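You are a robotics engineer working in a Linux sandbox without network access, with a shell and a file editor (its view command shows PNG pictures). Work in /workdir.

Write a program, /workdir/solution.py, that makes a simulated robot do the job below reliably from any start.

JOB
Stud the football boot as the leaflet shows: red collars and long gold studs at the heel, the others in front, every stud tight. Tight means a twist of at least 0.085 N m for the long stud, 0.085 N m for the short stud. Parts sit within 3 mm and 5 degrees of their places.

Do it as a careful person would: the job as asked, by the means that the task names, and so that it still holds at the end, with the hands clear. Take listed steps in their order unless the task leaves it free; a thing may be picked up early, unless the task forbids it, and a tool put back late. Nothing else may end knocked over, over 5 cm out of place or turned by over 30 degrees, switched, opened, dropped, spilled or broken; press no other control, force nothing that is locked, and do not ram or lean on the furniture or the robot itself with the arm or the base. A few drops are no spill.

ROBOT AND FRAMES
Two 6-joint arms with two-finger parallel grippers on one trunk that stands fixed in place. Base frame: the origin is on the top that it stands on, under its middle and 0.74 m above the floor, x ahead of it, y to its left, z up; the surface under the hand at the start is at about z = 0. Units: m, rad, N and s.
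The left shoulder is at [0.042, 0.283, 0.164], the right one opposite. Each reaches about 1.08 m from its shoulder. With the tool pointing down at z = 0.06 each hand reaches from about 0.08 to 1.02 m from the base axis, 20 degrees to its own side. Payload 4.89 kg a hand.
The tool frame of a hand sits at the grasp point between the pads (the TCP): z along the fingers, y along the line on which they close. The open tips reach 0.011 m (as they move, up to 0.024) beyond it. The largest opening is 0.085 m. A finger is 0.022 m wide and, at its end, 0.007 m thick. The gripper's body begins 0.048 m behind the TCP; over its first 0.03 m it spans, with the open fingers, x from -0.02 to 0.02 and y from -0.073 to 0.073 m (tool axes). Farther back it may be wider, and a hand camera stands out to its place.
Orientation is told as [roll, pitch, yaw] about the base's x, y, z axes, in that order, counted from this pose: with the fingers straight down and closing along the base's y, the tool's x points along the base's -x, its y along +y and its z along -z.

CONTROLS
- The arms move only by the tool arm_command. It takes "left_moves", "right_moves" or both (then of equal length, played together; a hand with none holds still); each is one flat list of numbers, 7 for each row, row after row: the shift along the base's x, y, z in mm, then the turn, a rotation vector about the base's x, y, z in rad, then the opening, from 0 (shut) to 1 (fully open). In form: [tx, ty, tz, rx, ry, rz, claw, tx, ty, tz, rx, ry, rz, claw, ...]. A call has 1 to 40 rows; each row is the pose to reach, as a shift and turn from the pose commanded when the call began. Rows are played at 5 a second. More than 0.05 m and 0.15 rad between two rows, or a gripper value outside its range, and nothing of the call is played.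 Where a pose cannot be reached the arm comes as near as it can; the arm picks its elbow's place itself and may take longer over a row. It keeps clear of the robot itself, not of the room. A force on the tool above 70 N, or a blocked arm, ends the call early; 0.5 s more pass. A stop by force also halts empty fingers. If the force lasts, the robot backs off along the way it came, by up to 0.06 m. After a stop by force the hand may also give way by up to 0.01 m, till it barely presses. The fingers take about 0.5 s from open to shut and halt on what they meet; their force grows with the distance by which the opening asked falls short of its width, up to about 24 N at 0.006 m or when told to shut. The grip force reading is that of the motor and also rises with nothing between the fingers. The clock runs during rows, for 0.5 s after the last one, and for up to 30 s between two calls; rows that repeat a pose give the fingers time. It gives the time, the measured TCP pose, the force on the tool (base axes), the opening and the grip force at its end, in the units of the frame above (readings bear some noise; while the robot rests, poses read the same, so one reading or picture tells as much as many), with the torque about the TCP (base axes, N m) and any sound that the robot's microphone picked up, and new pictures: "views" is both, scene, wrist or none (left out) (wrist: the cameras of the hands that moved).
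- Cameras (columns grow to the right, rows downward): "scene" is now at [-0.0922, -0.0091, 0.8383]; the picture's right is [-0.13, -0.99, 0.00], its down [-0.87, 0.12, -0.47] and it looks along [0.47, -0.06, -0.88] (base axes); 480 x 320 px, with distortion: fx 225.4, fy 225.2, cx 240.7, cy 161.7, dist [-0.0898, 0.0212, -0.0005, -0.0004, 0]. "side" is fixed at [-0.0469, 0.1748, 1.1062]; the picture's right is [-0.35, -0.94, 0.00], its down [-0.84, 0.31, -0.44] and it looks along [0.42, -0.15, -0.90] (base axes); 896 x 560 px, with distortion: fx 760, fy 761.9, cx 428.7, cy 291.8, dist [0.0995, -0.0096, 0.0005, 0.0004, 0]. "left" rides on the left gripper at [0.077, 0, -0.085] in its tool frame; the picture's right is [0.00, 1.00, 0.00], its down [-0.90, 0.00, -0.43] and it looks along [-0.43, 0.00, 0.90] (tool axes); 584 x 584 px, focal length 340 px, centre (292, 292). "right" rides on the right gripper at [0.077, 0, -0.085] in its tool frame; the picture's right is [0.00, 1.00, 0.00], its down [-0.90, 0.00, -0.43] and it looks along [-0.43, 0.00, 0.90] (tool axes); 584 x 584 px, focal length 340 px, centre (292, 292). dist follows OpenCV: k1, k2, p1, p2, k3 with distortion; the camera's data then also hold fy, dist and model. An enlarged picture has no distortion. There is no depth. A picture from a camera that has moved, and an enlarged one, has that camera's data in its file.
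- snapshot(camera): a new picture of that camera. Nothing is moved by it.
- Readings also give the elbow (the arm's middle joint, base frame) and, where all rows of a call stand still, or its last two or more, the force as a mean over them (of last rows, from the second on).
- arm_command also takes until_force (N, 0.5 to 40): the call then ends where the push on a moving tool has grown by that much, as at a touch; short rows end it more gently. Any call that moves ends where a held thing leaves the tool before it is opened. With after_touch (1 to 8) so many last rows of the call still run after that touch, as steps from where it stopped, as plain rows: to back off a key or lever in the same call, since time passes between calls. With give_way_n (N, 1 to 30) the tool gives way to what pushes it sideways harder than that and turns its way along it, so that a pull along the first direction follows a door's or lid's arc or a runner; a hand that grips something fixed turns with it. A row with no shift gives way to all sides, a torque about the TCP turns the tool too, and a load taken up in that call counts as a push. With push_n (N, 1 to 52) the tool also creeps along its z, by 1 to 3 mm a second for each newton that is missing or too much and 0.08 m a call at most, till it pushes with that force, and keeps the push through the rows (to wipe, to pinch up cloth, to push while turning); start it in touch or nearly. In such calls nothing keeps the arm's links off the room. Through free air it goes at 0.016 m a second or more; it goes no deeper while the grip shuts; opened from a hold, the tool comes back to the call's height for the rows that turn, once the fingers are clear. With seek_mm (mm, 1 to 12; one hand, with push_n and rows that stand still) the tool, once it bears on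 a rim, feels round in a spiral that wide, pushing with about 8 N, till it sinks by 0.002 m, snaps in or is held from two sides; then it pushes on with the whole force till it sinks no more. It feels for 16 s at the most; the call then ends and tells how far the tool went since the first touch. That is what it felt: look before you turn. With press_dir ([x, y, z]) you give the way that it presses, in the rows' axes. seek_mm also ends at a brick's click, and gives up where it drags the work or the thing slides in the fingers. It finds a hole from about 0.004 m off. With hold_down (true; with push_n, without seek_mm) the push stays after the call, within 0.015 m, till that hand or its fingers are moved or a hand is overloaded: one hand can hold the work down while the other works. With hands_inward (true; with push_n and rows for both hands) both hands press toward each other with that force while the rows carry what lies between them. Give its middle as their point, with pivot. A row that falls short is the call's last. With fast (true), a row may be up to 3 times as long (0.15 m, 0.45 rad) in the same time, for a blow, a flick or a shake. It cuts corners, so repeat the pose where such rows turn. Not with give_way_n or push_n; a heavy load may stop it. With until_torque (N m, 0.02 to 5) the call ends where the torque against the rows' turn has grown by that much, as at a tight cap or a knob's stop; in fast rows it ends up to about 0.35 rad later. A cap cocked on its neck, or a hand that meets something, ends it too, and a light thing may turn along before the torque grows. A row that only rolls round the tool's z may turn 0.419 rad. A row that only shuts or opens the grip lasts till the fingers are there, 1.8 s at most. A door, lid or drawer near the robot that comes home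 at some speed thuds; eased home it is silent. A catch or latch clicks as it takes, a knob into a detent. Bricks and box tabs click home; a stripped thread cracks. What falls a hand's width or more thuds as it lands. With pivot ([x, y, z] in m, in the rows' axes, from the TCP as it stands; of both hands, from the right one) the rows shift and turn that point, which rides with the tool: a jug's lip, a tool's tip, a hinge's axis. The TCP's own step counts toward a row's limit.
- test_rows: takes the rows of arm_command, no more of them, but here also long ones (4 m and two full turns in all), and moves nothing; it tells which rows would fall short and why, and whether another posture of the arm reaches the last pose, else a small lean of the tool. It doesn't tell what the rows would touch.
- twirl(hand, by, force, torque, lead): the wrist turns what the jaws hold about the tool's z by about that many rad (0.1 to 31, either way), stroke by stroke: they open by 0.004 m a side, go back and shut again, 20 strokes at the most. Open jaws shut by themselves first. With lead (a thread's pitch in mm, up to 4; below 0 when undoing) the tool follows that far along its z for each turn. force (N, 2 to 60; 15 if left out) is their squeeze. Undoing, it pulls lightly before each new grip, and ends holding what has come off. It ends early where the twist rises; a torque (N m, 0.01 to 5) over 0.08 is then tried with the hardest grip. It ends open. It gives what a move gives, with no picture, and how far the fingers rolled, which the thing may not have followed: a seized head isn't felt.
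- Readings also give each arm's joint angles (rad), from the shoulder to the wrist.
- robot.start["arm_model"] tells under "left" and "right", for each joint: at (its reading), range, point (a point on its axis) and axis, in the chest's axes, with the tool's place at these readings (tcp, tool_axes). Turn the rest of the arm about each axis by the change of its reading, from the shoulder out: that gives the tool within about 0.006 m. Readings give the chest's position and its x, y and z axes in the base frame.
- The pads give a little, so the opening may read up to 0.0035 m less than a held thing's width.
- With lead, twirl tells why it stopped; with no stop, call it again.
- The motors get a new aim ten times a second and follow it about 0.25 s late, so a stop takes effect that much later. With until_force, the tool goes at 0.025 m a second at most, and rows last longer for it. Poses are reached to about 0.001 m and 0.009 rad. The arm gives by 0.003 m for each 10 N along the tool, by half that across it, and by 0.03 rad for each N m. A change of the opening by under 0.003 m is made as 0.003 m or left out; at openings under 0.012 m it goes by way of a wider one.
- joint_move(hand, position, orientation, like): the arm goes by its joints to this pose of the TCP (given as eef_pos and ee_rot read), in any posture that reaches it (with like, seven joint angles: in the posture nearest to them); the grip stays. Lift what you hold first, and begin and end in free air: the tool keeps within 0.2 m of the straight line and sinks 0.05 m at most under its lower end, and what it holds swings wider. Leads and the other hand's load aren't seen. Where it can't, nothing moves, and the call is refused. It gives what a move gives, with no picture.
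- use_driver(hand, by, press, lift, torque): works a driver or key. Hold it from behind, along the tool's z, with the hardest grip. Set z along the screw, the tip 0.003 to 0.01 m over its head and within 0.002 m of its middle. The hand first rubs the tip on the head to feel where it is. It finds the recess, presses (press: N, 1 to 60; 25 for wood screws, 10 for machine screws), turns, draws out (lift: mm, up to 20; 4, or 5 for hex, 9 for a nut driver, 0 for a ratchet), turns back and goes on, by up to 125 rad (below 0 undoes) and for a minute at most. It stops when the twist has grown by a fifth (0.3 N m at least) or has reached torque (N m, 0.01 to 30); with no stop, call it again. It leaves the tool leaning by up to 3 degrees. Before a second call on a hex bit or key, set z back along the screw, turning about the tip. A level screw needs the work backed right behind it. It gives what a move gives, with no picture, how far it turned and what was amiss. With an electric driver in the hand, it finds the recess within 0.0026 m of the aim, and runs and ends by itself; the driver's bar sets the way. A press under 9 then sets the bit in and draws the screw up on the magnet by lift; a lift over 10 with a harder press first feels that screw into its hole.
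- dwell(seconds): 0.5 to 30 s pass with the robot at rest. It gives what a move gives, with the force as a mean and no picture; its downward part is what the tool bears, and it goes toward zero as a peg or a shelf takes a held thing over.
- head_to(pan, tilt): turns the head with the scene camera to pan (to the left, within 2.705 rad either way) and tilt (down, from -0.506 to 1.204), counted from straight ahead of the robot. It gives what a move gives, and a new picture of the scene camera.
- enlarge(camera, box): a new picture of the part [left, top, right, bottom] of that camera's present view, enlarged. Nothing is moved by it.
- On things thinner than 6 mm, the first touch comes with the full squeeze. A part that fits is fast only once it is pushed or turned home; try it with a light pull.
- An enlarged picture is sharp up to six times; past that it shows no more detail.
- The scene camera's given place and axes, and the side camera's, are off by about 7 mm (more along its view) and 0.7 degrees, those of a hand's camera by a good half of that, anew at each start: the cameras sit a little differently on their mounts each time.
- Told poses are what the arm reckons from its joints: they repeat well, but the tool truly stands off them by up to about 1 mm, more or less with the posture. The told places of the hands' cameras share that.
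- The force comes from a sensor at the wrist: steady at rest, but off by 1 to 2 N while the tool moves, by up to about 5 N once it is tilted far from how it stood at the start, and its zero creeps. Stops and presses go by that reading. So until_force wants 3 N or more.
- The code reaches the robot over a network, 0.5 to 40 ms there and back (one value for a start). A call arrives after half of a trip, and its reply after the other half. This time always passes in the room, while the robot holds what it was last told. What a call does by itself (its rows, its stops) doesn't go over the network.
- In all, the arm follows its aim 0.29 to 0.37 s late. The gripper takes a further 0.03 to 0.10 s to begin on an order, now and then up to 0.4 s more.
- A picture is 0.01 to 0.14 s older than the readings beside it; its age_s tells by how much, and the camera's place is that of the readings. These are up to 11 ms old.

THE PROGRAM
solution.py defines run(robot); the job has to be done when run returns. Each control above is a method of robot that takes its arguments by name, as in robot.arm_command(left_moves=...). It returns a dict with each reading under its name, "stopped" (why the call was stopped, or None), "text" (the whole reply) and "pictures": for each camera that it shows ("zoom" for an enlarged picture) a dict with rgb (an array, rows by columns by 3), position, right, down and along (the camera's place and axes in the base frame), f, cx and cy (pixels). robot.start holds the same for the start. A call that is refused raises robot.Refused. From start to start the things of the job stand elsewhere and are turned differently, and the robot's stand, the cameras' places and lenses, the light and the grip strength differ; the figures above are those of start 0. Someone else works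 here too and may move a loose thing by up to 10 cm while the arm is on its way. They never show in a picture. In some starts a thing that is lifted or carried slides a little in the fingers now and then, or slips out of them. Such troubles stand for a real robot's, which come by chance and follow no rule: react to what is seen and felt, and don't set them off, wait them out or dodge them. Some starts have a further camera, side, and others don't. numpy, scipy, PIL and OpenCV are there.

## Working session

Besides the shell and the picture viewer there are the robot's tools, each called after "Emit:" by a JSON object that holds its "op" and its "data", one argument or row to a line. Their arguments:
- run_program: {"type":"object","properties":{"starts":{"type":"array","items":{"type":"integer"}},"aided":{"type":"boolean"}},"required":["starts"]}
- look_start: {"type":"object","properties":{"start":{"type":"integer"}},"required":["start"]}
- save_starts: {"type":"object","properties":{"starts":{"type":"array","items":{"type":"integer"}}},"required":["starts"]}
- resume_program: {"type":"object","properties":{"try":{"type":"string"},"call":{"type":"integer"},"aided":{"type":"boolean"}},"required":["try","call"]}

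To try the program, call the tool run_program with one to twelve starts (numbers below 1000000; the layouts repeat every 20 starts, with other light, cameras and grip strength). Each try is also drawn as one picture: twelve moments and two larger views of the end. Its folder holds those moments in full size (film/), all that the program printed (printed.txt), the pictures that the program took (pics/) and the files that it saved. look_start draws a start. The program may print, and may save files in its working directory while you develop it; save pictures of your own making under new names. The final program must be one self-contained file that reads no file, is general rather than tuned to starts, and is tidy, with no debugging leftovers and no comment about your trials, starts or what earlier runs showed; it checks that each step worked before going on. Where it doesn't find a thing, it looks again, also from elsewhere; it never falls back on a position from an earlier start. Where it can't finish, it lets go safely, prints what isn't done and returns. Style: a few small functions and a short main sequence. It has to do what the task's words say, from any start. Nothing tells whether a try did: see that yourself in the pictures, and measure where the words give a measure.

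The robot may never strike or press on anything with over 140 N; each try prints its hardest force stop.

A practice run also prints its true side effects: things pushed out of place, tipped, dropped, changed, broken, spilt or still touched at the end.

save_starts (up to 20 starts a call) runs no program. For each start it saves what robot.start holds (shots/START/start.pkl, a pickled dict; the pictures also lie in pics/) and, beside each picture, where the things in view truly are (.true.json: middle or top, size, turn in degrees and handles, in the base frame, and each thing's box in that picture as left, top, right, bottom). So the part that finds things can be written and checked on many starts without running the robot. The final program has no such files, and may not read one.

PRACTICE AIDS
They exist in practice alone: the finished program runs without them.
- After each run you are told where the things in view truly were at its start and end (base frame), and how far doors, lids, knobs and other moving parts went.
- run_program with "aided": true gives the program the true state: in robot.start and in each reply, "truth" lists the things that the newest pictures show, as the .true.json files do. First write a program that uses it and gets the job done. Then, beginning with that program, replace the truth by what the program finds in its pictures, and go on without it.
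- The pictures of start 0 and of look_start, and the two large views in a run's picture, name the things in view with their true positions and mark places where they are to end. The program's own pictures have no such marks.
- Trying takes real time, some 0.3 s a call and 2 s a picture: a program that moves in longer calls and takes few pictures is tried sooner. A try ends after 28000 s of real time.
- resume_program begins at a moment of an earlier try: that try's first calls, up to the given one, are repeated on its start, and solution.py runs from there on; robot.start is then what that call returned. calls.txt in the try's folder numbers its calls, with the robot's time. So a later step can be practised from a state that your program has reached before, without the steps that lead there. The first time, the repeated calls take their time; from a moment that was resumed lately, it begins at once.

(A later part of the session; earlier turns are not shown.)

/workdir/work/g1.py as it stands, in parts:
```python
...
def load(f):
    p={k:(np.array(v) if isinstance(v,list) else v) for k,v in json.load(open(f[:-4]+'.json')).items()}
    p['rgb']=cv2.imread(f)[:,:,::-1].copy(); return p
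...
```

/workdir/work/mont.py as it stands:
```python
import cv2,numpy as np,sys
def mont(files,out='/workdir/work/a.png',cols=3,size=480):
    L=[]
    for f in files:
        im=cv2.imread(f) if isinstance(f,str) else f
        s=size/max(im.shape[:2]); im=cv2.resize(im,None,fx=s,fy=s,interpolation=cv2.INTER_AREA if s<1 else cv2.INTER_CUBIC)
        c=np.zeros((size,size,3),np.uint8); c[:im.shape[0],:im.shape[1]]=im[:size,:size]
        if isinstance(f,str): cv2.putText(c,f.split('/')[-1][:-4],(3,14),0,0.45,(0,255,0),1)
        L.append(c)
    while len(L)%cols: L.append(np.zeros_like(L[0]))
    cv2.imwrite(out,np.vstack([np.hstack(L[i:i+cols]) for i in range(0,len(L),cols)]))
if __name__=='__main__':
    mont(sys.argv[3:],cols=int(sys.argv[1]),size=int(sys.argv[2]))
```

View /workdir/work/a.png

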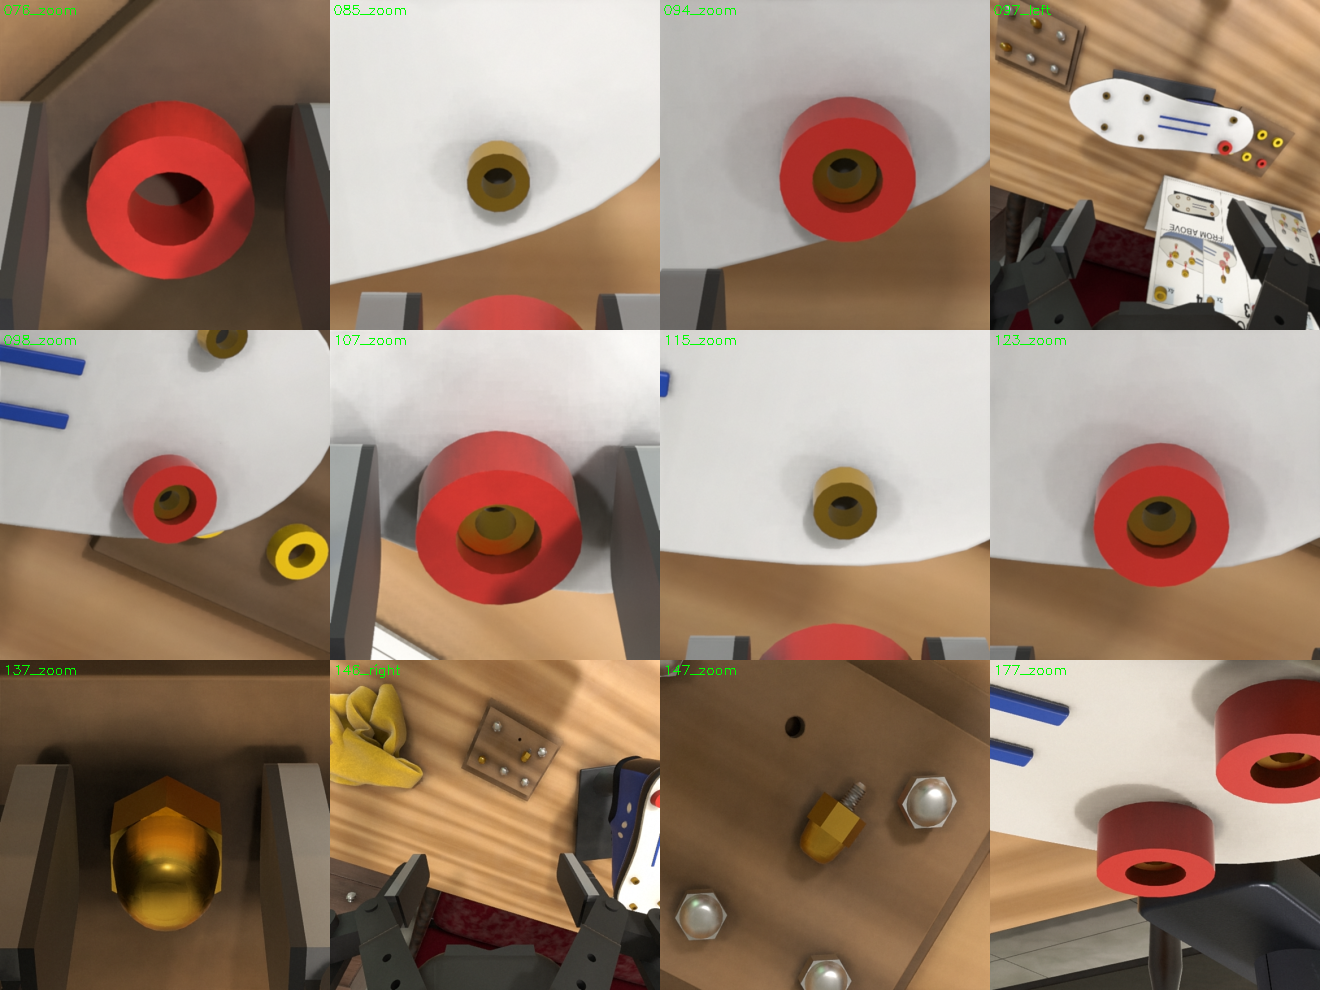

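Emit:
{"op": "run_program", "data": {
  "starts": [90500,90501,90502,90503,90504,90505,90506,90507,90508,90509]
}}

```text
start 90500: the program ran to its end; ended at 1423 s after 436 calls; force stops 0; side effects: none; picture: runs/054_start90500/film.png
truly, at the start (base frame, m): football boot middle [0.306, -0.011, 0.086], turned -74.0 degrees; red stud collar middle [0.31, 0.272, 0.014], turned -91.0 degrees; red stud collar middle [0.249, 0.183, 0.014], turned -91.0 degrees; yellow stud collar middle [0.25, 0.273, 0.014], turned -91.0 degrees; yellow stud collar middle [0.25, 0.228, 0.014], turned -91.0 degrees; yellow stud collar middle [0.31, 0.227, 0.014], turned -91.0 degrees; yellow stud collar middle [0.309, 0.182, 0.014], turned -91.0 degrees; long stud middle [0.26, -0.289, 0.025], turned -87.0 degrees; long stud middle [0.322, -0.331, 0.025], turned -87.0 degrees; short stud middle [0.258, -0.244, 0.023], turned -87.0 degrees; short stud middle [0.318, -0.241, 0.023], turned -87.0 degrees; short stud middle [0.32, -0.286, 0.023], turned -87.0 degrees; short stud middle [0.262, -0.333, 0.023], turned -87.0 degrees; boot leaflet middle [0.514, 0.36, 0.133], turned -91.0 degrees
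truly, at the end (base frame, m): football boot middle [0.305, -0.013, 0.086], turned -74.0 degrees; red stud collar middle [0.299, 0.087, 0.169], turned -91.0 degrees; red stud collar middle [0.259, 0.076, 0.169], turned -62.0 degrees; yellow stud collar middle [0.342, -0.034, 0.169], turned -91.0 degrees; yellow stud collar middle [0.286, -0.049, 0.169], turned -91.0 degrees; yellow stud collar middle [0.35, -0.088, 0.169], turned -91.0 degrees; yellow stud collar middle [0.307, -0.1, 0.169], turned -121.0 degrees; long stud middle [0.299, 0.088, 0.178], turned 83.0 degrees; long stud middle [0.259, 0.076, 0.178], turned 84.0 degrees; short stud middle [0.307, -0.1, 0.176], turned 82.0 degrees; short stud middle [0.349, -0.088, 0.176], turned 82.0 degrees; short stud middle [0.341, -0.034, 0.176], turned 83.0 degrees; short stud middle [0.286, -0.049, 0.176], turned 83.0 degrees

start 90501: the program ran to its end; ended at 1423 s after 448 calls; force stops 0; side effects: none; picture: runs/054_start90501/film.png
truly, at the start (base frame, m): football boot middle [0.352, 0.093, 0.086], turned -82.0 degrees; red stud collar middle [0.348, 0.377, 0.014], turned -171.0 degrees; red stud collar middle [0.324, 0.275, 0.014], turned -49.0 degrees; yellow stud collar middle [0.305, 0.375, 0.014], turned -90.0 degrees; yellow stud collar middle [0.305, 0.33, 0.014], turned -90.0 degrees; yellow stud collar middle [0.365, 0.33, 0.014], turned -90.0 degrees; yellow stud collar middle [0.365, 0.285, 0.014], turned -90.0 degrees; long stud middle [0.309, -0.192, 0.025], turned -88.0 degrees; long stud middle [0.371, -0.235, 0.025], turned -88.0 degrees; short stud middle [0.308, -0.147, 0.023], turned -88.0 degrees; short stud middle [0.368, -0.145, 0.023], turned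 -88.0 degrees; short stud middle [0.369, -0.19, 0.023], turned -88.0 degrees; short stud middle [0.311, -0.237, 0.023], turned -88.0 degrees; boot leaflet middle [0.57, 0.38, 0.133], turned -91.0 degrees; stud board middle [0.339, -0.191, 0.01], turned -88.0 degrees; collar board middle [0.335, 0.33, 0.005], turned -90.0 degrees
truly, at the end (base frame, m): football boot middle [0.353, 0.091, 0.086], turned -82.0 degrees; red stud collar middle [0.319, 0.186, 0.169], turned 167.0 degrees; red stud collar middle [0.36, 0.192, 0.169], turned -109.0 degrees; yellow stud collar middle [0.386, 0.066, 0.169], turned -90.0 degrees; yellow stud collar middle [0.329, 0.058, 0.169], turned -90.0 degrees; yellow stud collar middle [0.387, 0.01, 0.169], turned -90.0 degrees; yellow stud collar middle [0.344, 0.004, 0.169], turned -120.0 degrees; long stud middle [0.36, 0.191, 0.178], turned 83.0 degrees; long stud middle [0.318, 0.185, 0.178], turned 81.0 degrees; short stud middle [0.343, 0.004, 0.176], turned 83.0 degrees; short stud middle [0.387, 0.01, 0.176], turned 85.0 degrees; short stud middle [0.386, 0.066, 0.176], turned 83.0 degrees; short stud middle [0.328, 0.057, 0.176], turned 82.0 degrees
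red collar for socket 2: it is no longer where it was seen

start 90502: the program ran to its end; ended at 1437 s after 436 calls; force stops 0; side effects: none; picture: runs/054_start90502/film.png
truly, at the start (base frame, m): football boot middle [0.284, 0.022, 0.086], turned -98.0 degrees; red stud collar middle [0.315, 0.325, 0.014], turned -90.0 degrees; red stud collar middle [0.255, 0.235, 0.014], turned -90.0 degrees; yellow stud collar middle [0.255, 0.325, 0.014], turned -90.0 degrees; yellow stud collar middle [0.243, 0.273, 0.014], turned -170.0 degrees; yellow stud collar middle [0.315, 0.28, 0.014], turned -90.0 degrees; yellow stud collar middle [0.315, 0.235, 0.014], turned -90.0 degrees; long stud middle [0.248, -0.238, 0.025], turned -91.0 degrees; long stud middle [0.307, -0.283, 0.025], turned -91.0 degrees; short stud middle [0.248, -0.193, 0.023], turned -91.0 degrees; short stud middle [0.308, -0.193, 0.023], turned -91.0 degrees; short stud middle [0.308, -0.238, 0.023], turned -91.0 degrees; short stud middle [0.247, -0.283, 0.023], turned -91.0 degrees; boot leaflet middle [0.494, 0.334, 0.133], turned -97.0 degrees; stud board middle [0.278, -0.238, 0.01], turned -91.0 degrees
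truly, at the end (base frame, m): football boot middle [0.283, 0.02, 0.086], turned -98.0 degrees; red stud collar middle [0.318, 0.113, 0.169], turned -90.0 degrees; red stud collar middle [0.277, 0.12, 0.169], turned -90.0 degrees; yellow stud collar middle [0.308, -0.014, 0.169], turned -74.0 degrees; yellow stud collar middle [0.251, -0.006, 0.169], turned 172.0 degrees; yellow stud collar middle [0.294, -0.068, 0.169], turned -90.0 degrees; yellow stud collar middle [0.25, -0.061, 0.169], turned -120.0 degrees; long stud middle [0.318, 0.114, 0.178], turned 82.0 degrees; long stud middle [0.276, 0.12, 0.178], turned 83.0 degrees; short stud middle [0.308, -0.014, 0.176], turned 23.0 degrees; short stud middle [0.25, -0.006, 0.176], turned 83.0 degrees; short stud middle [0.25, -0.061, 0.176], turned 67.0 degrees; short stud middle [0.293, -0.068, 0.176], turned 82.0 degrees

start 90503: the program ran to its end; ended at 1424 s after 434 calls; force stops 0; side effects: none; picture: runs/054_start90503/film.png
truly, at the start (base frame, m): football boot middle [0.287, 0.008, 0.086], turned 157.0 degrees; red stud collar middle [0.317, 0.306, 0.014], turned -95.0 degrees; red stud collar middle [0.249, 0.222, 0.014], turned -95.0 degrees; yellow stud collar middle [0.257, 0.312, 0.014], turned -95.0 degrees; yellow stud collar middle [0.253, 0.267, 0.014], turned -95.0 degrees; yellow stud collar middle [0.313, 0.262, 0.014], turned -95.0 degrees; yellow stud collar middle [0.308, 0.217, 0.014], turned -95.0 degrees; long stud middle [0.259, -0.219, 0.025], turned -84.0 degrees; long stud middle [0.323, -0.258, 0.025], turned -84.0 degrees; short stud middle [0.254, -0.175, 0.023], turned -84.0 degrees; short stud middle [0.314, -0.169, 0.023], turned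 -84.0 degrees; short stud middle [0.319, -0.214, 0.023], turned -84.0 degrees; short stud middle [0.263, -0.264, 0.023], turned -84.0 degrees; boot leaflet middle [0.488, 0.351, 0.133], turned -88.0 degrees; collar board middle [0.283, 0.264, 0.005], turned -95.0 degrees; stud board middle [0.289, -0.217, 0.01], turned -84.0 degrees
truly, at the end (base frame, m): football boot middle [0.286, 0.008, 0.086], turned 157.0 degrees; red stud collar middle [0.384, -0.011, 0.169], turned -97.0 degrees; red stud collar middle [0.368, -0.049, 0.169], turned -97.0 degrees; yellow stud collar middle [0.247, -0.006, 0.169], turned -95.0 degrees; yellow stud collar middle [0.2, 0.021, 0.169], turned -95.0 degrees; yellow stud collar middle [0.27, 0.046, 0.169], turned -96.0 degrees; yellow stud collar middle [0.216, 0.062, 0.169], turned -95.0 degrees; long stud middle [0.384, -0.011, 0.178], turned 83.0 degrees; long stud middle [0.368, -0.049, 0.178], turned 83.0 degrees; short stud middle [0.247, -0.007, 0.176], turned 84.0 degrees; short stud middle [0.269, 0.046, 0.176], turned 82.0 degrees; short stud middle [0.199, 0.021, 0.176], turned 82.0 degrees; short stud middle [0.216, 0.061, 0.176], turned 83.0 degrees

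start 90504: the program ran to its end; ended at 1449 s after 452 calls; force stops 0; side effects: none; picture: runs/054_start90504/film.png
truly, at the start (base frame, m): football boot middle [0.275, 0.132, 0.086], turned -74.0 degrees; red stud collar middle [0.312, 0.441, 0.014], turned -4.0 degrees; red stud collar middle [0.255, 0.335, 0.014], turned -90.0 degrees; yellow stud collar middle [0.255, 0.425, 0.014], turned -90.0 degrees; yellow stud collar middle [0.255, 0.38, 0.014], turned -90.0 degrees; yellow stud collar middle [0.301, 0.373, 0.014], turned -25.0 degrees; yellow stud collar middle [0.315, 0.335, 0.014], turned -90.0 degrees; long stud middle [0.257, -0.112, 0.025], turned -97.0 degrees; long stud middle [0.311, -0.164, 0.025], turned -97.0 degrees; short stud middle [0.263, -0.068, 0.023], turned -97.0 degrees; short stud middle [0.322, -0.075, 0.023], turned -97.0 degrees; short stud middle [0.317, -0.12, 0.023], turned -97.0 degrees; short stud middle [0.251, -0.157, 0.023], turned -97.0 degrees; boot leaflet middle [0.511, 0.427, 0.133], turned -82.0 degrees; collar board middle [0.285, 0.38, 0.005], turned -90.0 degrees
truly, at the end (base frame, m): football boot middle [0.275, 0.13, 0.086], turned -74.0 degrees; red stud collar middle [0.229, 0.219, 0.169], turned -4.0 degrees; red stud collar middle [0.269, 0.23, 0.169], turned -121.0 degrees; yellow stud collar middle [0.311, 0.108, 0.169], turned -111.0 degrees; yellow stud collar middle [0.256, 0.093, 0.169], turned -91.0 degrees; yellow stud collar middle [0.32, 0.054, 0.169], turned -25.0 degrees; yellow stud collar middle [0.277, 0.042, 0.169], turned -91.0 degrees; long stud middle [0.229, 0.219, 0.178], turned 83.0 degrees; long stud middle [0.269, 0.23, 0.178], turned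 82.0 degrees; short stud middle [0.255, 0.093, 0.176], turned 23.0 degrees; short stud middle [0.311, 0.109, 0.176], turned 23.0 degrees; short stud middle [0.319, 0.054, 0.176], turned 82.0 degrees; short stud middle [0.277, 0.042, 0.176], turned 82.0 degrees
yellow collar for socket 3: it is not between the fingers

start 90505: the program ran to its end; ended at 1483 s after 460 calls; force stops 0; side effects: none; picture: runs/054_start90505/film.png
truly, at the start (base frame, m): football boot middle [0.208, 0.033, 0.086], turned -128.0 degrees; red stud collar middle [0.265, 0.325, 0.014], turned -90.0 degrees; red stud collar middle [0.205, 0.235, 0.014], turned -90.0 degrees; yellow stud collar middle [0.194, 0.344, 0.014], turned -47.0 degrees; yellow stud collar middle [0.205, 0.28, 0.014], turned -90.0 degrees; yellow stud collar middle [0.265, 0.28, 0.014], turned -90.0 degrees; yellow stud collar middle [0.263, 0.219, 0.014], turned -94.0 degrees; long stud middle [0.211, -0.238, 0.025], turned -90.0 degrees; long stud middle [0.271, -0.283, 0.025], turned -90.0 degrees; short stud middle [0.211, -0.193, 0.023], turned -90.0 degrees; short stud middle [0.271, -0.193, 0.023], turned -90.0 degrees; short stud middle [0.271, -0.238, 0.023], turned -90.0 degrees; short stud middle [0.211, -0.283, 0.023], turned -90.0 degrees; boot leaflet middle [0.464, 0.374, 0.133], turned -90.0 degrees
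truly, at the end (base frame, m): football boot middle [0.207, 0.031, 0.086], turned -128.0 degrees; red stud collar middle [0.284, 0.096, 0.169], turned -49.0 degrees; red stud collar middle [0.251, 0.122, 0.169], turned -91.0 degrees; yellow stud collar middle [0.173, -0.049, 0.169], turned -37.0 degrees; yellow stud collar middle [0.211, -0.01, 0.169], turned -61.0 degrees; yellow stud collar middle [0.166, 0.026, 0.169], turned -91.0 degrees; yellow stud collar middle [0.137, -0.022, 0.169], turned -68.0 degrees; long stud middle [0.284, 0.096, 0.178], turned 73.0 degrees; long stud middle [0.25, 0.122, 0.178], turned 83.0 degrees; short stud middle [0.166, 0.025, 0.176], turned 82.0 degrees; short stud middle [0.138, -0.022, 0.176], turned 82.0 degrees; short stud middle [0.172, -0.049, 0.176], turned 60.0 degrees; short stud middle [0.212, -0.01, 0.176], turned 21.0 degrees
red collar for socket 1: it is not between the fingers

start 90506: the program ran to its end; ended at 1434 s after 436 calls; force stops 0; side effects: none; picture: runs/054_start90506/film.png
truly, at the start (base frame, m): football boot middle [0.301, -0.006, 0.086], turned -87.0 degrees; red stud collar middle [0.31, 0.329, 0.014], turned -92.0 degrees; red stud collar middle [0.248, 0.241, 0.014], turned -92.0 degrees; yellow stud collar middle [0.25, 0.331, 0.014], turned -92.0 degrees; yellow stud collar middle [0.249, 0.286, 0.014], turned -92.0 degrees; yellow stud collar middle [0.309, 0.284, 0.014], turned -92.0 degrees; yellow stud collar middle [0.308, 0.239, 0.014], turned -92.0 degrees; long stud middle [0.25, -0.245, 0.025], turned -84.0 degrees; long stud middle [0.314, -0.284, 0.025], turned -84.0 degrees; short stud middle [0.246, -0.201, 0.023], turned -84.0 degrees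; short stud middle [0.305, -0.195, 0.023], turned -84.0 degrees; short stud middle [0.31, -0.239, 0.023], turned -84.0 degrees; short stud middle [0.255, -0.29, 0.023], turned -84.0 degrees; boot leaflet middle [0.516, 0.339, 0.133], turned -87.0 degrees; stud board middle [0.28, -0.242, 0.01], turned -84.0 degrees
truly, at the end (base frame, m): football boot middle [0.3, -0.007, 0.086], turned -86.0 degrees; red stud collar middle [0.274, 0.089, 0.169], turned -91.0 degrees; red stud collar middle [0.315, 0.091, 0.169], turned -92.0 degrees; yellow stud collar middle [0.273, -0.039, 0.169], turned -92.0 degrees; yellow stud collar middle [0.284, -0.093, 0.169], turned -93.0 degrees; yellow stud collar middle [0.331, -0.036, 0.169], turned -92.0 degrees; yellow stud collar middle [0.328, -0.091, 0.169], turned -92.0 degrees; long stud middle [0.273, 0.089, 0.178], turned 83.0 degrees; long stud middle [0.315, 0.092, 0.178], turned 82.0 degrees; short stud middle [0.283, -0.094, 0.176], turned 82.0 degrees; short stud middle [0.273, -0.039, 0.176], turned 22.0 degrees; short stud middle [0.327, -0.091, 0.176], turned 81.0 degrees; short stud middle [0.331, -0.036, 0.176], turned 82.0 degrees

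start 90507: the program ran to its end; ended at 1433 s after 556 calls; force stops 0; side effects: none; picture: runs/054_start90507/film.png
truly, at the start (base frame, m): football boot middle [0.357, 0.09, 0.086], turned -1.0 degrees; red stud collar middle [0.364, 0.3, 0.014], turned -89.0 degrees; red stud collar middle [0.306, 0.21, 0.014], turned -89.0 degrees; yellow stud collar middle [0.312, 0.304, 0.014], turned 56.0 degrees; yellow stud collar middle [0.305, 0.255, 0.014], turned -89.0 degrees; yellow stud collar middle [0.365, 0.255, 0.014], turned -89.0 degrees; yellow stud collar middle [0.366, 0.21, 0.014], turned -89.0 degrees; long stud middle [0.296, -0.219, 0.025], turned -90.0 degrees; long stud middle [0.356, -0.264, 0.025], turned -90.0 degrees; short stud middle [0.296, -0.174, 0.023], turned -90.0 degrees; short stud middle [0.356, -0.174, 0.023], turned -90.0 degrees; short stud middle [0.356, -0.219, 0.023], turned -90.0 degrees; short stud middle [0.296, -0.264, 0.023], turned -90.0 degrees; boot leaflet middle [0.568, 0.398, 0.133], turned -92.0 degrees; stud board middle [0.326, -0.219, 0.01], turned -90.0 degrees; collar board middle [0.335, 0.255, 0.005], turned -89.0 degrees
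truly, at the end (base frame, m): football boot middle [0.356, 0.089, 0.086], turned -1.0 degrees; red stud collar middle [0.259, 0.112, 0.169], turned -89.0 degrees; red stud collar middle [0.258, 0.07, 0.169], turned -60.0 degrees; yellow stud collar middle [0.442, 0.109, 0.169], turned 56.0 degrees; yellow stud collar middle [0.387, 0.117, 0.169], turned -90.0 degrees; yellow stud collar middle [0.386, 0.059, 0.169], turned -90.0 degrees; yellow stud collar middle [0.44, 0.065, 0.17], turned -45.0 degrees; long stud middle [0.258, 0.07, 0.178], turned 82.0 degrees; long stud middle [0.259, 0.112, 0.178], turned 83.0 degrees; short stud middle [0.387, 0.117, 0.176], turned 44.0 degrees; short stud middle [0.442, 0.108, 0.176], turned 83.0 degrees; short stud middle [0.385, 0.059, 0.176], turned 81.0 degrees; short stud middle [0.272, -0.028, 0.007], turned -133.0 degrees
short stud for socket 3: it slipped out
short stud for socket 6: it is no longer where it was seen
short stud for socket 6: none is in sight
short stud for socket 6: none is in sight
short stud for socket 6: none is in sight
short stud for socket 6: it is no longer where it was seen
short stud for socket 6: none is in sight
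Not done: the short stud for socket 6.

start 90508: the program ran to its end; ended at 1459 s after 435 calls; force stops 0; side effects: none; picture: runs/054_start90508/film.png
truly, at the start (base frame, m): football boot middle [0.308, 0.009, 0.086], turned 167.0 degrees; red stud collar middle [0.349, 0.283, 0.014], turned -108.0 degrees; red stud collar middle [0.315, 0.185, 0.014], turned 159.0 degrees; yellow stud collar middle [0.303, 0.267, 0.014], turned -91.0 degrees; yellow stud collar middle [0.302, 0.222, 0.014], turned -91.0 degrees; yellow stud collar middle [0.362, 0.221, 0.014], turned -91.0 degrees; yellow stud collar middle [0.361, 0.176, 0.014], turned -91.0 degrees; long stud middle [0.305, -0.268, 0.025], turned -90.0 degrees; long stud middle [0.364, -0.314, 0.025], turned -90.0 degrees; short stud middle [0.305, -0.223, 0.023], turned -90.0 degrees; short stud middle [0.365, -0.224, 0.023], turned -90.0 degrees; short stud middle [0.365, -0.269, 0.023], turned -90.0 degrees; short stud middle [0.304, -0.313, 0.023], turned -90.0 degrees; boot leaflet middle [0.571, 0.339, 0.133], turned -90.0 degrees; collar board middle [0.332, 0.221, 0.005], turned -91.0 degrees; stud board middle [0.335, -0.269, 0.01], turned -90.0 degrees
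truly, at the end (base frame, m): football boot middle [0.306, 0.009, 0.086], turned 167.0 degrees; red stud collar middle [0.406, 0.007, 0.169], turned -109.0 degrees; red stud collar middle [0.397, -0.033, 0.169], turned 174.0 degrees; yellow stud collar middle [0.283, 0.044, 0.169], turned -92.0 degrees; yellow stud collar middle [0.27, -0.013, 0.169], turned -92.0 degrees; yellow stud collar middle [0.228, 0.05, 0.169], turned -91.0 degrees; yellow stud collar middle [0.218, 0.007, 0.169], turned -92.0 degrees; long stud middle [0.406, 0.008, 0.178], turned 84.0 degrees; long stud middle [0.397, -0.033, 0.178], turned 81.0 degrees; short stud middle [0.283, 0.044, 0.176], turned 82.0 degrees; short stud middle [0.218, 0.007, 0.176], turned 89.0 degrees; short stud middle [0.228, 0.049, 0.176], turned 82.0 degrees; short stud middle [0.27, -0.012, 0.176], turned 82.0 degrees

start 90509: the program ran to its end; ended at 1484 s after 452 calls; force stops 0; side effects: none; picture: runs/054_start90509/film.png
truly, at the start (base frame, m): football boot middle [0.237, -0.024, 0.086], turned -95.0 degrees; red stud collar middle [0.259, 0.278, 0.014], turned -86.0 degrees; red stud collar middle [0.206, 0.184, 0.014], turned -86.0 degrees; yellow stud collar middle [0.199, 0.274, 0.014], turned -86.0 degrees; yellow stud collar middle [0.202, 0.229, 0.014], turned -86.0 degrees; yellow stud collar middle [0.258, 0.241, 0.014], turned 34.0 degrees; yellow stud collar middle [0.265, 0.189, 0.014], turned -86.0 degrees; long stud middle [0.202, -0.262, 0.025], turned -96.0 degrees; long stud middle [0.257, -0.313, 0.025], turned -96.0 degrees; short stud middle [0.206, -0.217, 0.023], turned -96.0 degrees; short stud middle [0.266, -0.223, 0.023], turned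 -96.0 degrees; short stud middle [0.262, -0.268, 0.023], turned -96.0 degrees; short stud middle [0.197, -0.306, 0.023], turned -96.0 degrees; boot leaflet middle [0.448, 0.345, 0.133], turned -91.0 degrees; stud board middle [0.232, -0.265, 0.01], turned -96.0 degrees
truly, at the end (base frame, m): football boot middle [0.237, -0.025, 0.086], turned -95.0 degrees; red stud collar middle [0.225, 0.074, 0.169], turned -65.0 degrees; red stud collar middle [0.266, 0.071, 0.169], turned -72.0 degrees; yellow stud collar middle [0.206, -0.052, 0.169], turned -77.0 degrees; yellow stud collar middle [0.208, -0.108, 0.169], turned -108.0 degrees; yellow stud collar middle [0.264, -0.058, 0.169], turned 34.0 degrees; yellow stud collar middle [0.252, -0.112, 0.169], turned -116.0 degrees; long stud middle [0.266, 0.071, 0.178], turned 21.0 degrees; long stud middle [0.224, 0.074, 0.178], turned 84.0 degrees; short stud middle [0.251, -0.112, 0.176], turned -38.0 degrees; short stud middle [0.208, -0.108, 0.176], turned 81.0 degrees; short stud middle [0.263, -0.058, 0.176], turned 82.0 degrees; short stud middle [0.205, -0.053, 0.176], turned 21.0 degrees
yellow collar for socket 6: it is not between the fingers
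```

```bash
cd /workdir; ls runs/054_start90507/pics | grep -v json | awk -F_ '$1>330' | tr '\n' ' '; ls work; cat work/inj3.py; cat work/mk3.sh
```

```text
332_zoom.png 341_right.png 342_zoom.png 343_zoom.png 344_zoom.png 345_zoom.png 346_zoom.png 347_zoom.png 349_right.png 350_zoom.png 354_zoom.png 358_zoom.png 366_zoom.png 390_right.png 391_zoom.png 395_zoom.png 399_zoom.png 406_zoom.png 429_right.png 430_zoom.png 434_zoom.png 438_zoom.png 445_zoom.png 468_right.png 469_zoom.png 473_zoom.png 476_right.png 477_zoom.png 478_zoom.png 479_zoom.png 481_right.png 482_zoom.png 483_zoom.png 485_right.png 486_zoom.png 487_zoom.png 489_right.png 491_right.png 492_zoom.png 493_zoom.png 494_zoom.png 496_right.png 497_zoom.png 498_zoom.png 499_zoom.png 501_right.png 502_zoom.png 503_zoom.png 504_zoom.png 507_right.png 508_zoom.png 510_right.png 511_zoom.png 512_zoom.png 514_right.png 516_right.png 517_zoom.png 518_zoom.png 521_right.png 522_zoom.png 523_zoom.png 525_right.png 526_zoom.png 527_zoom.png 530_right.png 531_zoom.png 532_zoom.png 533_zoom.png 535_right.png 536_zoom.png 537_zoom.png 539_right.png 540_zoom.png 541_zoom.png 543_right.png 544_zoom.png 546_right.png 547_zoom.png 548_zoom.png 549_zoom.png 550_zoom.png 552_right.png 553_zoom.png 554_zoom.png 556_right.png 557_zoom.png 558_zoom.png 559_zoom.png 560_zoom.png 563_right.png 564_zoom.png 568_zoom.png 571_right.png 572_zoom.png 573_zoom.png 574_zoom.png 576_right.png 577_zoom.png 579_right.png 580_zoom.png 581_zoom.png 583_right.png 585_right.png 586_zoom.png 587_zoom.png 589_right.png 590_zoom.png 591_zoom.png 592_zoom.png 595_right.png 596_zoom.png 597_zoom.png 598_zoom.png 599_zoom.png 600_zoom.png __pycache__
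a.png
b.png
ba1.py
base.py
c004.pkl
calib_log.py
core.py
dev.py
dev2.py
dev2q.py
e1.py
g1.py
g2.py
g3.py
g4.py
g5.py
g5a.txt
g_s1.pkl
g_s2.pkl
h1.py
h2.py
h3.py
h4.py
h5.py
h6.py
hand.py
inj2.py
inj3.py
inject.py
k1.py
k2.py
k3.py
k4.py
layouts.pkl
lg.py
lying_short.pkl
m2.py
mk.sh
mk3.sh
mont.py
mounts.pkl
o1.py
o2.py
o3.py
ov.py
probe.py
probe1.py
probe2.py
probe3.py
probe4.py
probe5.py
probe6.py
resume_head.py
s1.py
s2.py
s3.py
s4.py
s5.py
s6.py
s7.py
s8.py
s9.py
scenes0.png
scenes1.png
sole.png
t.py
t1.py
t2.py
t3.py
t4.py
v1.py
v2.py
v3.py


# ---- test harness: only some sockets, with drops ----
_lower, _seen, _shift = lower, {}, Hand.shift
JOB, DROPS = PLAN
def _truth(hand, names):
    r = hand.robot.snapshot(camera=hand.side)
    return sorted(([u for u in r['truth'] if u['name'].endswith(names)]), key=lambda u: np.linalg.norm((np.array(u['centre']) - hand.pos)[:2]))
def shift(h, *a, **k):
    r = _shift(h, *a, **k)
    if _seen.get('log'): print('     ', h.pos.round(4), h.rot.as_euler('ZYX').round(2), h.width, {x: y for x, y in k.items() if x != 'pivot'}, (r or '')[:90])
    return r
Hand.shift = shift
_tighten = tighten
def tighten(hand):
    _seen['log'] = 0
    ok = _tighten(hand); print('   tight', ok, _truth(hand, 'stud')[0]); return ok
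def lower(hand, boot, k, target, favoured, roll=0.0):
    key = (hand.grip.kind.name, k)
    if key in DROPS and key not in _seen:
        _seen[key] = 1
        how, a, h = DROPS[key]
        before = [t for c in ('scene', hand.side) for t in hand.robot.snapshot(camera=c)['truth']]
        socket = place(SOCKETS, boot)[k]
        start = hand.part()
        if how == 'way': goal = start + (boot[:3] - start) * a
        else:
            hand.go(np.r_[boot[:2], HIGH]); goal = boot[:3] + (socket - boot[:3]) * a
        rot = yawed(0, hand.grip.lean + (0.5 if how == 'tip' else 0))
        hand.go(np.r_[goal[:2], HIGH] - rot.apply(hand.grip.offset) * (1, 1, 0), rot)
        if h: hand.go(np.r_[goal[:2], SOLE_Z + h] - rot.apply(hand.grip.offset), rot)
        hand.shift(opening=0.04); hand.shift(); hand.shift(opening=0); hand.rise()
        T = _truth(hand, ('collar' if is_collar(hand.grip.kind) else 'stud'))
        T = [t for c in ('scene', hand.side) for t in hand.robot.snapshot(camera=c)['truth'] if t['name'] == key[0] and (t['tilt'] > 5 or not any(np.linalg.norm(np.array(t['centre']) - u['centre']) < 0.004 for u in before))]
        print('DROP', key, DROPS[key], 'at', goal.round(3), [(t['centre'], t['tilt'], t['yaw']) for t in T[:1]])
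        _seen['only'] = np.array(T[0]['centre']) if T else None
        _seen['log'] = LOG
        raise Trouble('it slipped out')
    return _lower(hand, boot, k, target, favoured, roll)
_mount = mount
def mount(hand, kind, boot, k):
    ok = k not in JOB or _mount(hand, kind, boot, k)
    _seen['log'] = 0; _seen['only'] = None
    return ok
_measure, _fit, _screw = measure, fit, screw_down
def fit(*a, **k):
    r = _fit(*a, **k); _seen.setdefault('fits', []).append(r[1]); return r
def measure(hand, kind, point):
    only = _seen.get('only')
    if only is not None and point[2] < 0.1 and np.linalg.norm((point - only)[:2]) > 0.025: return None
    _seen['fits'] = []
    r = _measure(hand, kind, point)
    if only is not None and r is not None: print('   m', point.round(3), None if r is None else r.round(3), round(max(_seen['fits'] or [0]), 2))
    return r
def screw_down(hand, socket):
    return _screw(hand, socket) if FULL else (print('   started') or False)
FULL = False
#!/bin/bash
python3 - "$1" "$2" "${3:-0}" <<'Q'
import sys
open('/workdir/solution.py','w').write(open(sys.argv[1]).read()+open('/workdir/work/inj3.py').read().replace('PLAN',sys.argv[2]).replace('LOG',sys.argv[3]))
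Q
```

```bash
cd /workdir && P=runs/054_start90507/pics; python3 work/mont.py 4 380 $P/341_right.png $P/468_right.png $P/469_zoom.png $P/473_zoom.png $P/485_right.png $P/489_right.png $P/563_right.png $P/564_zoom.png $P/568_zoom.png $P/481_right.png $P/491_right.png $P/496_right.png
```

```text
(no output)
```

View /workdir/work/a.png

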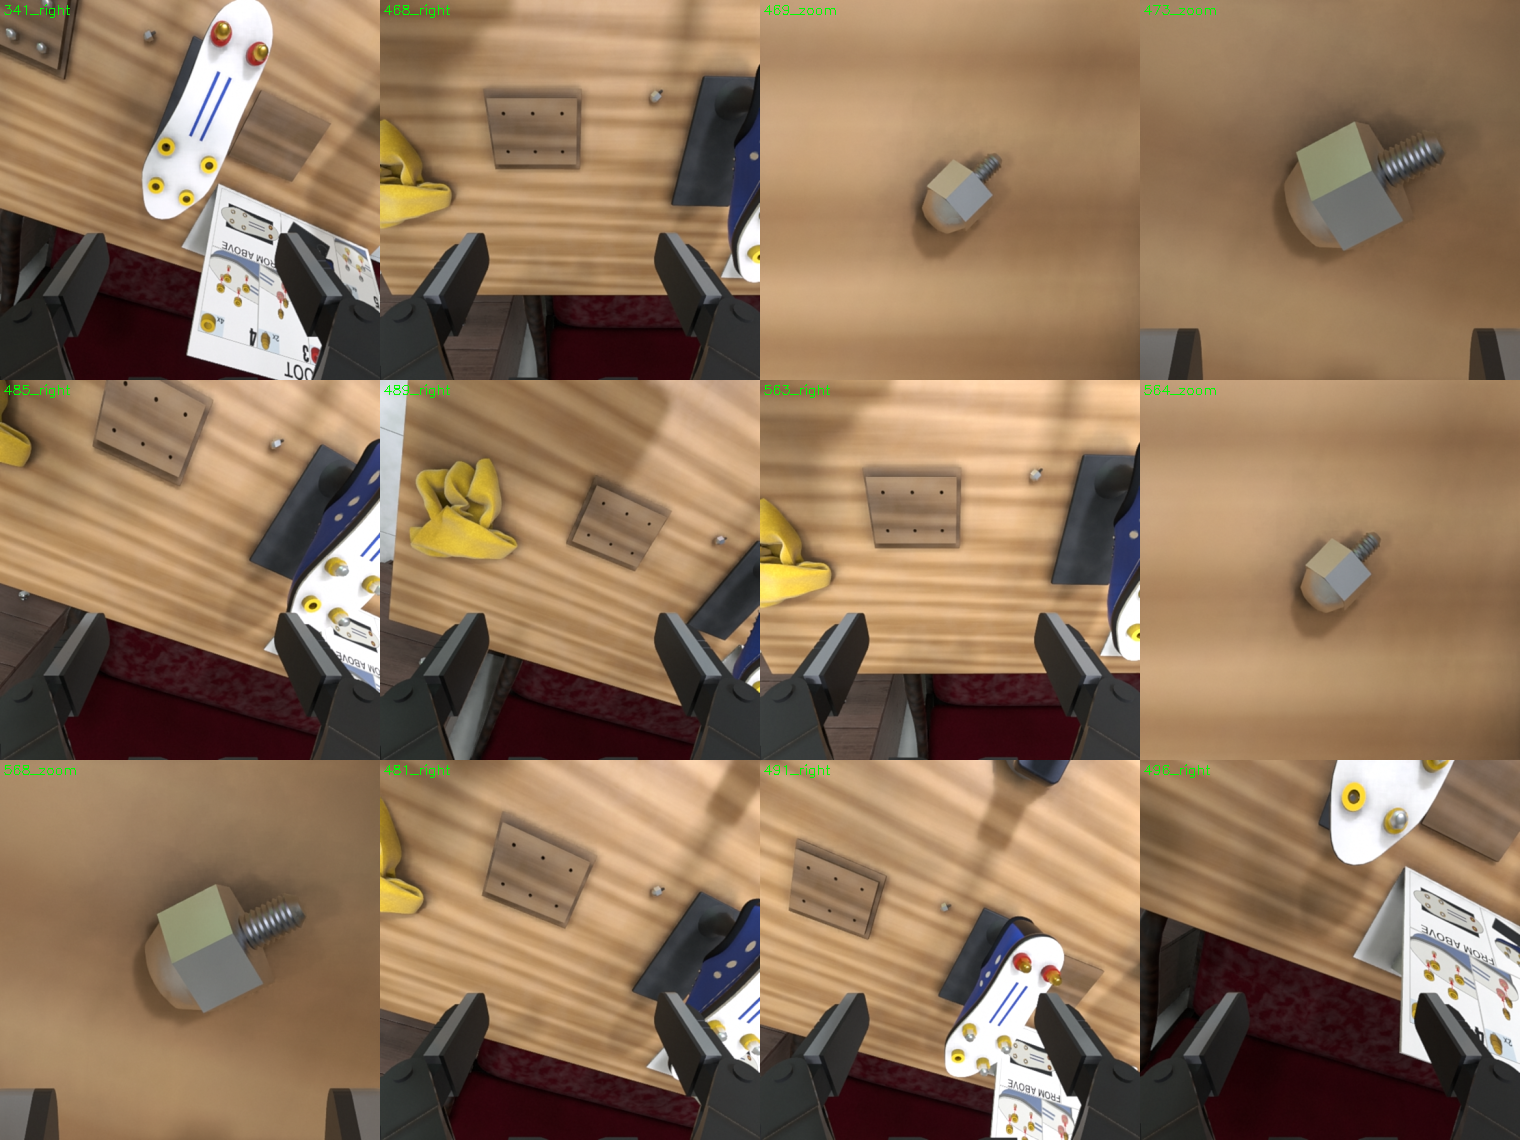

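```bash
cd /workdir && python3 - <<'EOF'
import pickle
d=pickle.load(open('work/lying_short.pkl','rb'))
print(type(d), len(d))
for e in (d[:3] if isinstance(d,list) else list(d.items())[:3]):
    print([ (type(x).__name__, getattr(x,'shape',None)) if not isinstance(x,(str,float,int,tuple)) else x for x in e] if not isinstance(e,dict) else e.keys())
EOF
grep -l lying_short work/*.py; cat $(grep -l lying_short work/*.py | head -1) | head -50; cat runs/054_start90507/pics/469_zoom.json
```

```text
<class 'list'> 6
[(0.356, -0.322), ('list', None)]
[(0.249, -0.071), ('list', None)]
[(0.207, -0.358), ('list', None)]
work/h2.py
work/h3.py
work/h6.py
import sys; sys.path.insert(0,'/workdir/work')
import numpy as np, s6 as S
from g1 import *
from multiprocessing import Pool
R=pickle.load(open('/workdir/work/lying_short.pkl','rb'))
Y=[21,175,159,-140,159,-59]
flat=[(x,7,z) for x in(-4,4) for z in(0,8)]
shapes={
 'flat+dome':flat+[(-4,5,9),(4,5,9),(-3.5,4,11),(3.5,4,11),(-1.5,2.5,12.4),(1.5,2.5,12.4)],
 'flat+dome2':flat+[(-3,5,10.5),(3,5,10.5),(-1.5,4,11.8),(1.5,4,11.8)],
 'flat':flat,
 'flat+shank':flat+[(-2,1,-7),(2,1,-7)],
}
def job(a):
    name,i,f=a
    k=S.SHORT_STUD._replace(shape=np.array(shapes[name])*1e-3)
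    v=S.View(load('/workdir/'+f)); pt=centre(v,.026); pt[2]=.02
    L=[S.fit(v,k,np.r_[v.at_height(pt,.007),np.pi/2,0,y],(0,1,5)) for y in np.arange(10)*np.pi/5]
    p,s=max(L,key=lambda r:r[1])
    return name,i,round(float(s),2),int((np.degrees(p[5])-Y[i]+180)%360-180)
if __name__=='__main__':
    J=[(n,i,f) for n in shapes for i,(t,L) in enumerate(R) for f in L[:4]]
    O=Pool(4).map(job,J)
    for n in shapes: print(n,[(s,e) for m,i,s,e in O if m==n])
{"position": [0.2538, -0.1598, 0.3843], "right": [0.0022, 1.0, -0.0033], "down": [0.9038, -0.0006, 0.428], "along": [0.428, -0.0039, -0.9037], "f": 2023.2, "cx": -482.7, "cy": 1156.1, "age_s": 0.104}
```

```bash
cd /workdir && cat work/g1.py | head -30; python3 - <<'EOF'
import pickle,sys
sys.path.insert(0,'work')
from mont import mont
d=pickle.load(open('work/lying_short.pkl','rb'))
F=[]
for t,L in d:
    print(t,len(L),L[:2]); F+= (L+L+L+L)[:4]
mont(F,cols=6,size=260)
EOF
```

```text
import sys,glob,os,json,pickle; sys.path.insert(0,'/workdir/work')
import numpy as np, cv2
def load(f):
    p={k:(np.array(v) if isinstance(v,list) else v) for k,v in json.load(open(f[:-4]+'.json')).items()}
    p['rgb']=cv2.imread(f)[:,:,::-1].copy(); return p
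def cases():
    out=[]
    order=['RED_COLLAR']*2+['LONG_STUD']*2+['YELLOW_COLLAR']*4+['SHORT_STUD']*4
    for d in sorted(glob.glob('/workdir/runs/02[56]_start*')):
        P=[f for f in sorted(glob.glob(d+'/pics/*.png')) if int(os.path.basename(f)[:3])>60]
        groups=[]
        for f in P:
            if 'zoom' not in f: groups.append([f])
            else: groups[-1].append(f)
        i=0
        for g in groups:
            kind=order[i]; n=6 if 'COLLAR' in kind else 5
            full=len(g)==n
            if len(g)>n: full=True; g=g[:1]+g[-(n-1):]
            roles=['spots','far','near','down','target','seated']
            for r,f in zip(roles,g): out.append((f,kind,r,full))
            i+=full
        assert i==12,(d,i)
    return out
def centre(view,z):
    p=view.picture
    d=view.axes[2]+view.axes[0]*(292-p['cx'])/p['f']+view.axes[1]*(292-p['cy'])/p['f']
    return view.eye+d*(z-view.eye[2])/d[2]
M=pickle.load(open('/workdir/work/mounts.pkl','rb'))
def view(S,p,f,kind):
(0.356, -0.322) 20 ['runs/039_start3/pics/370_zoom.png', 'runs/039_start3/pics/373_zoom.png']
(0.249, -0.071) 11 ['runs/039_start3/pics/520_zoom.png', 'runs/039_start3/pics/523_zoom.png']
(0.207, -0.358) 6 ['runs/039_start5/pics/431_zoom.png', 'runs/039_start5/pics/434_zoom.png']
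(0.273, -0.041) 6 ['runs/039_start5/pics/543_zoom.png', 'runs/039_start5/pics/558_zoom.png']
(0.271, -0.449) 8 ['runs/039_start9/pics/378_zoom.png', 'runs/039_start9/pics/383_zoom.png']
(0.148, -0.183) 5 ['runs/039_start9/pics/523_zoom.png', 'runs/039_start9/pics/545_zoom.png']
```

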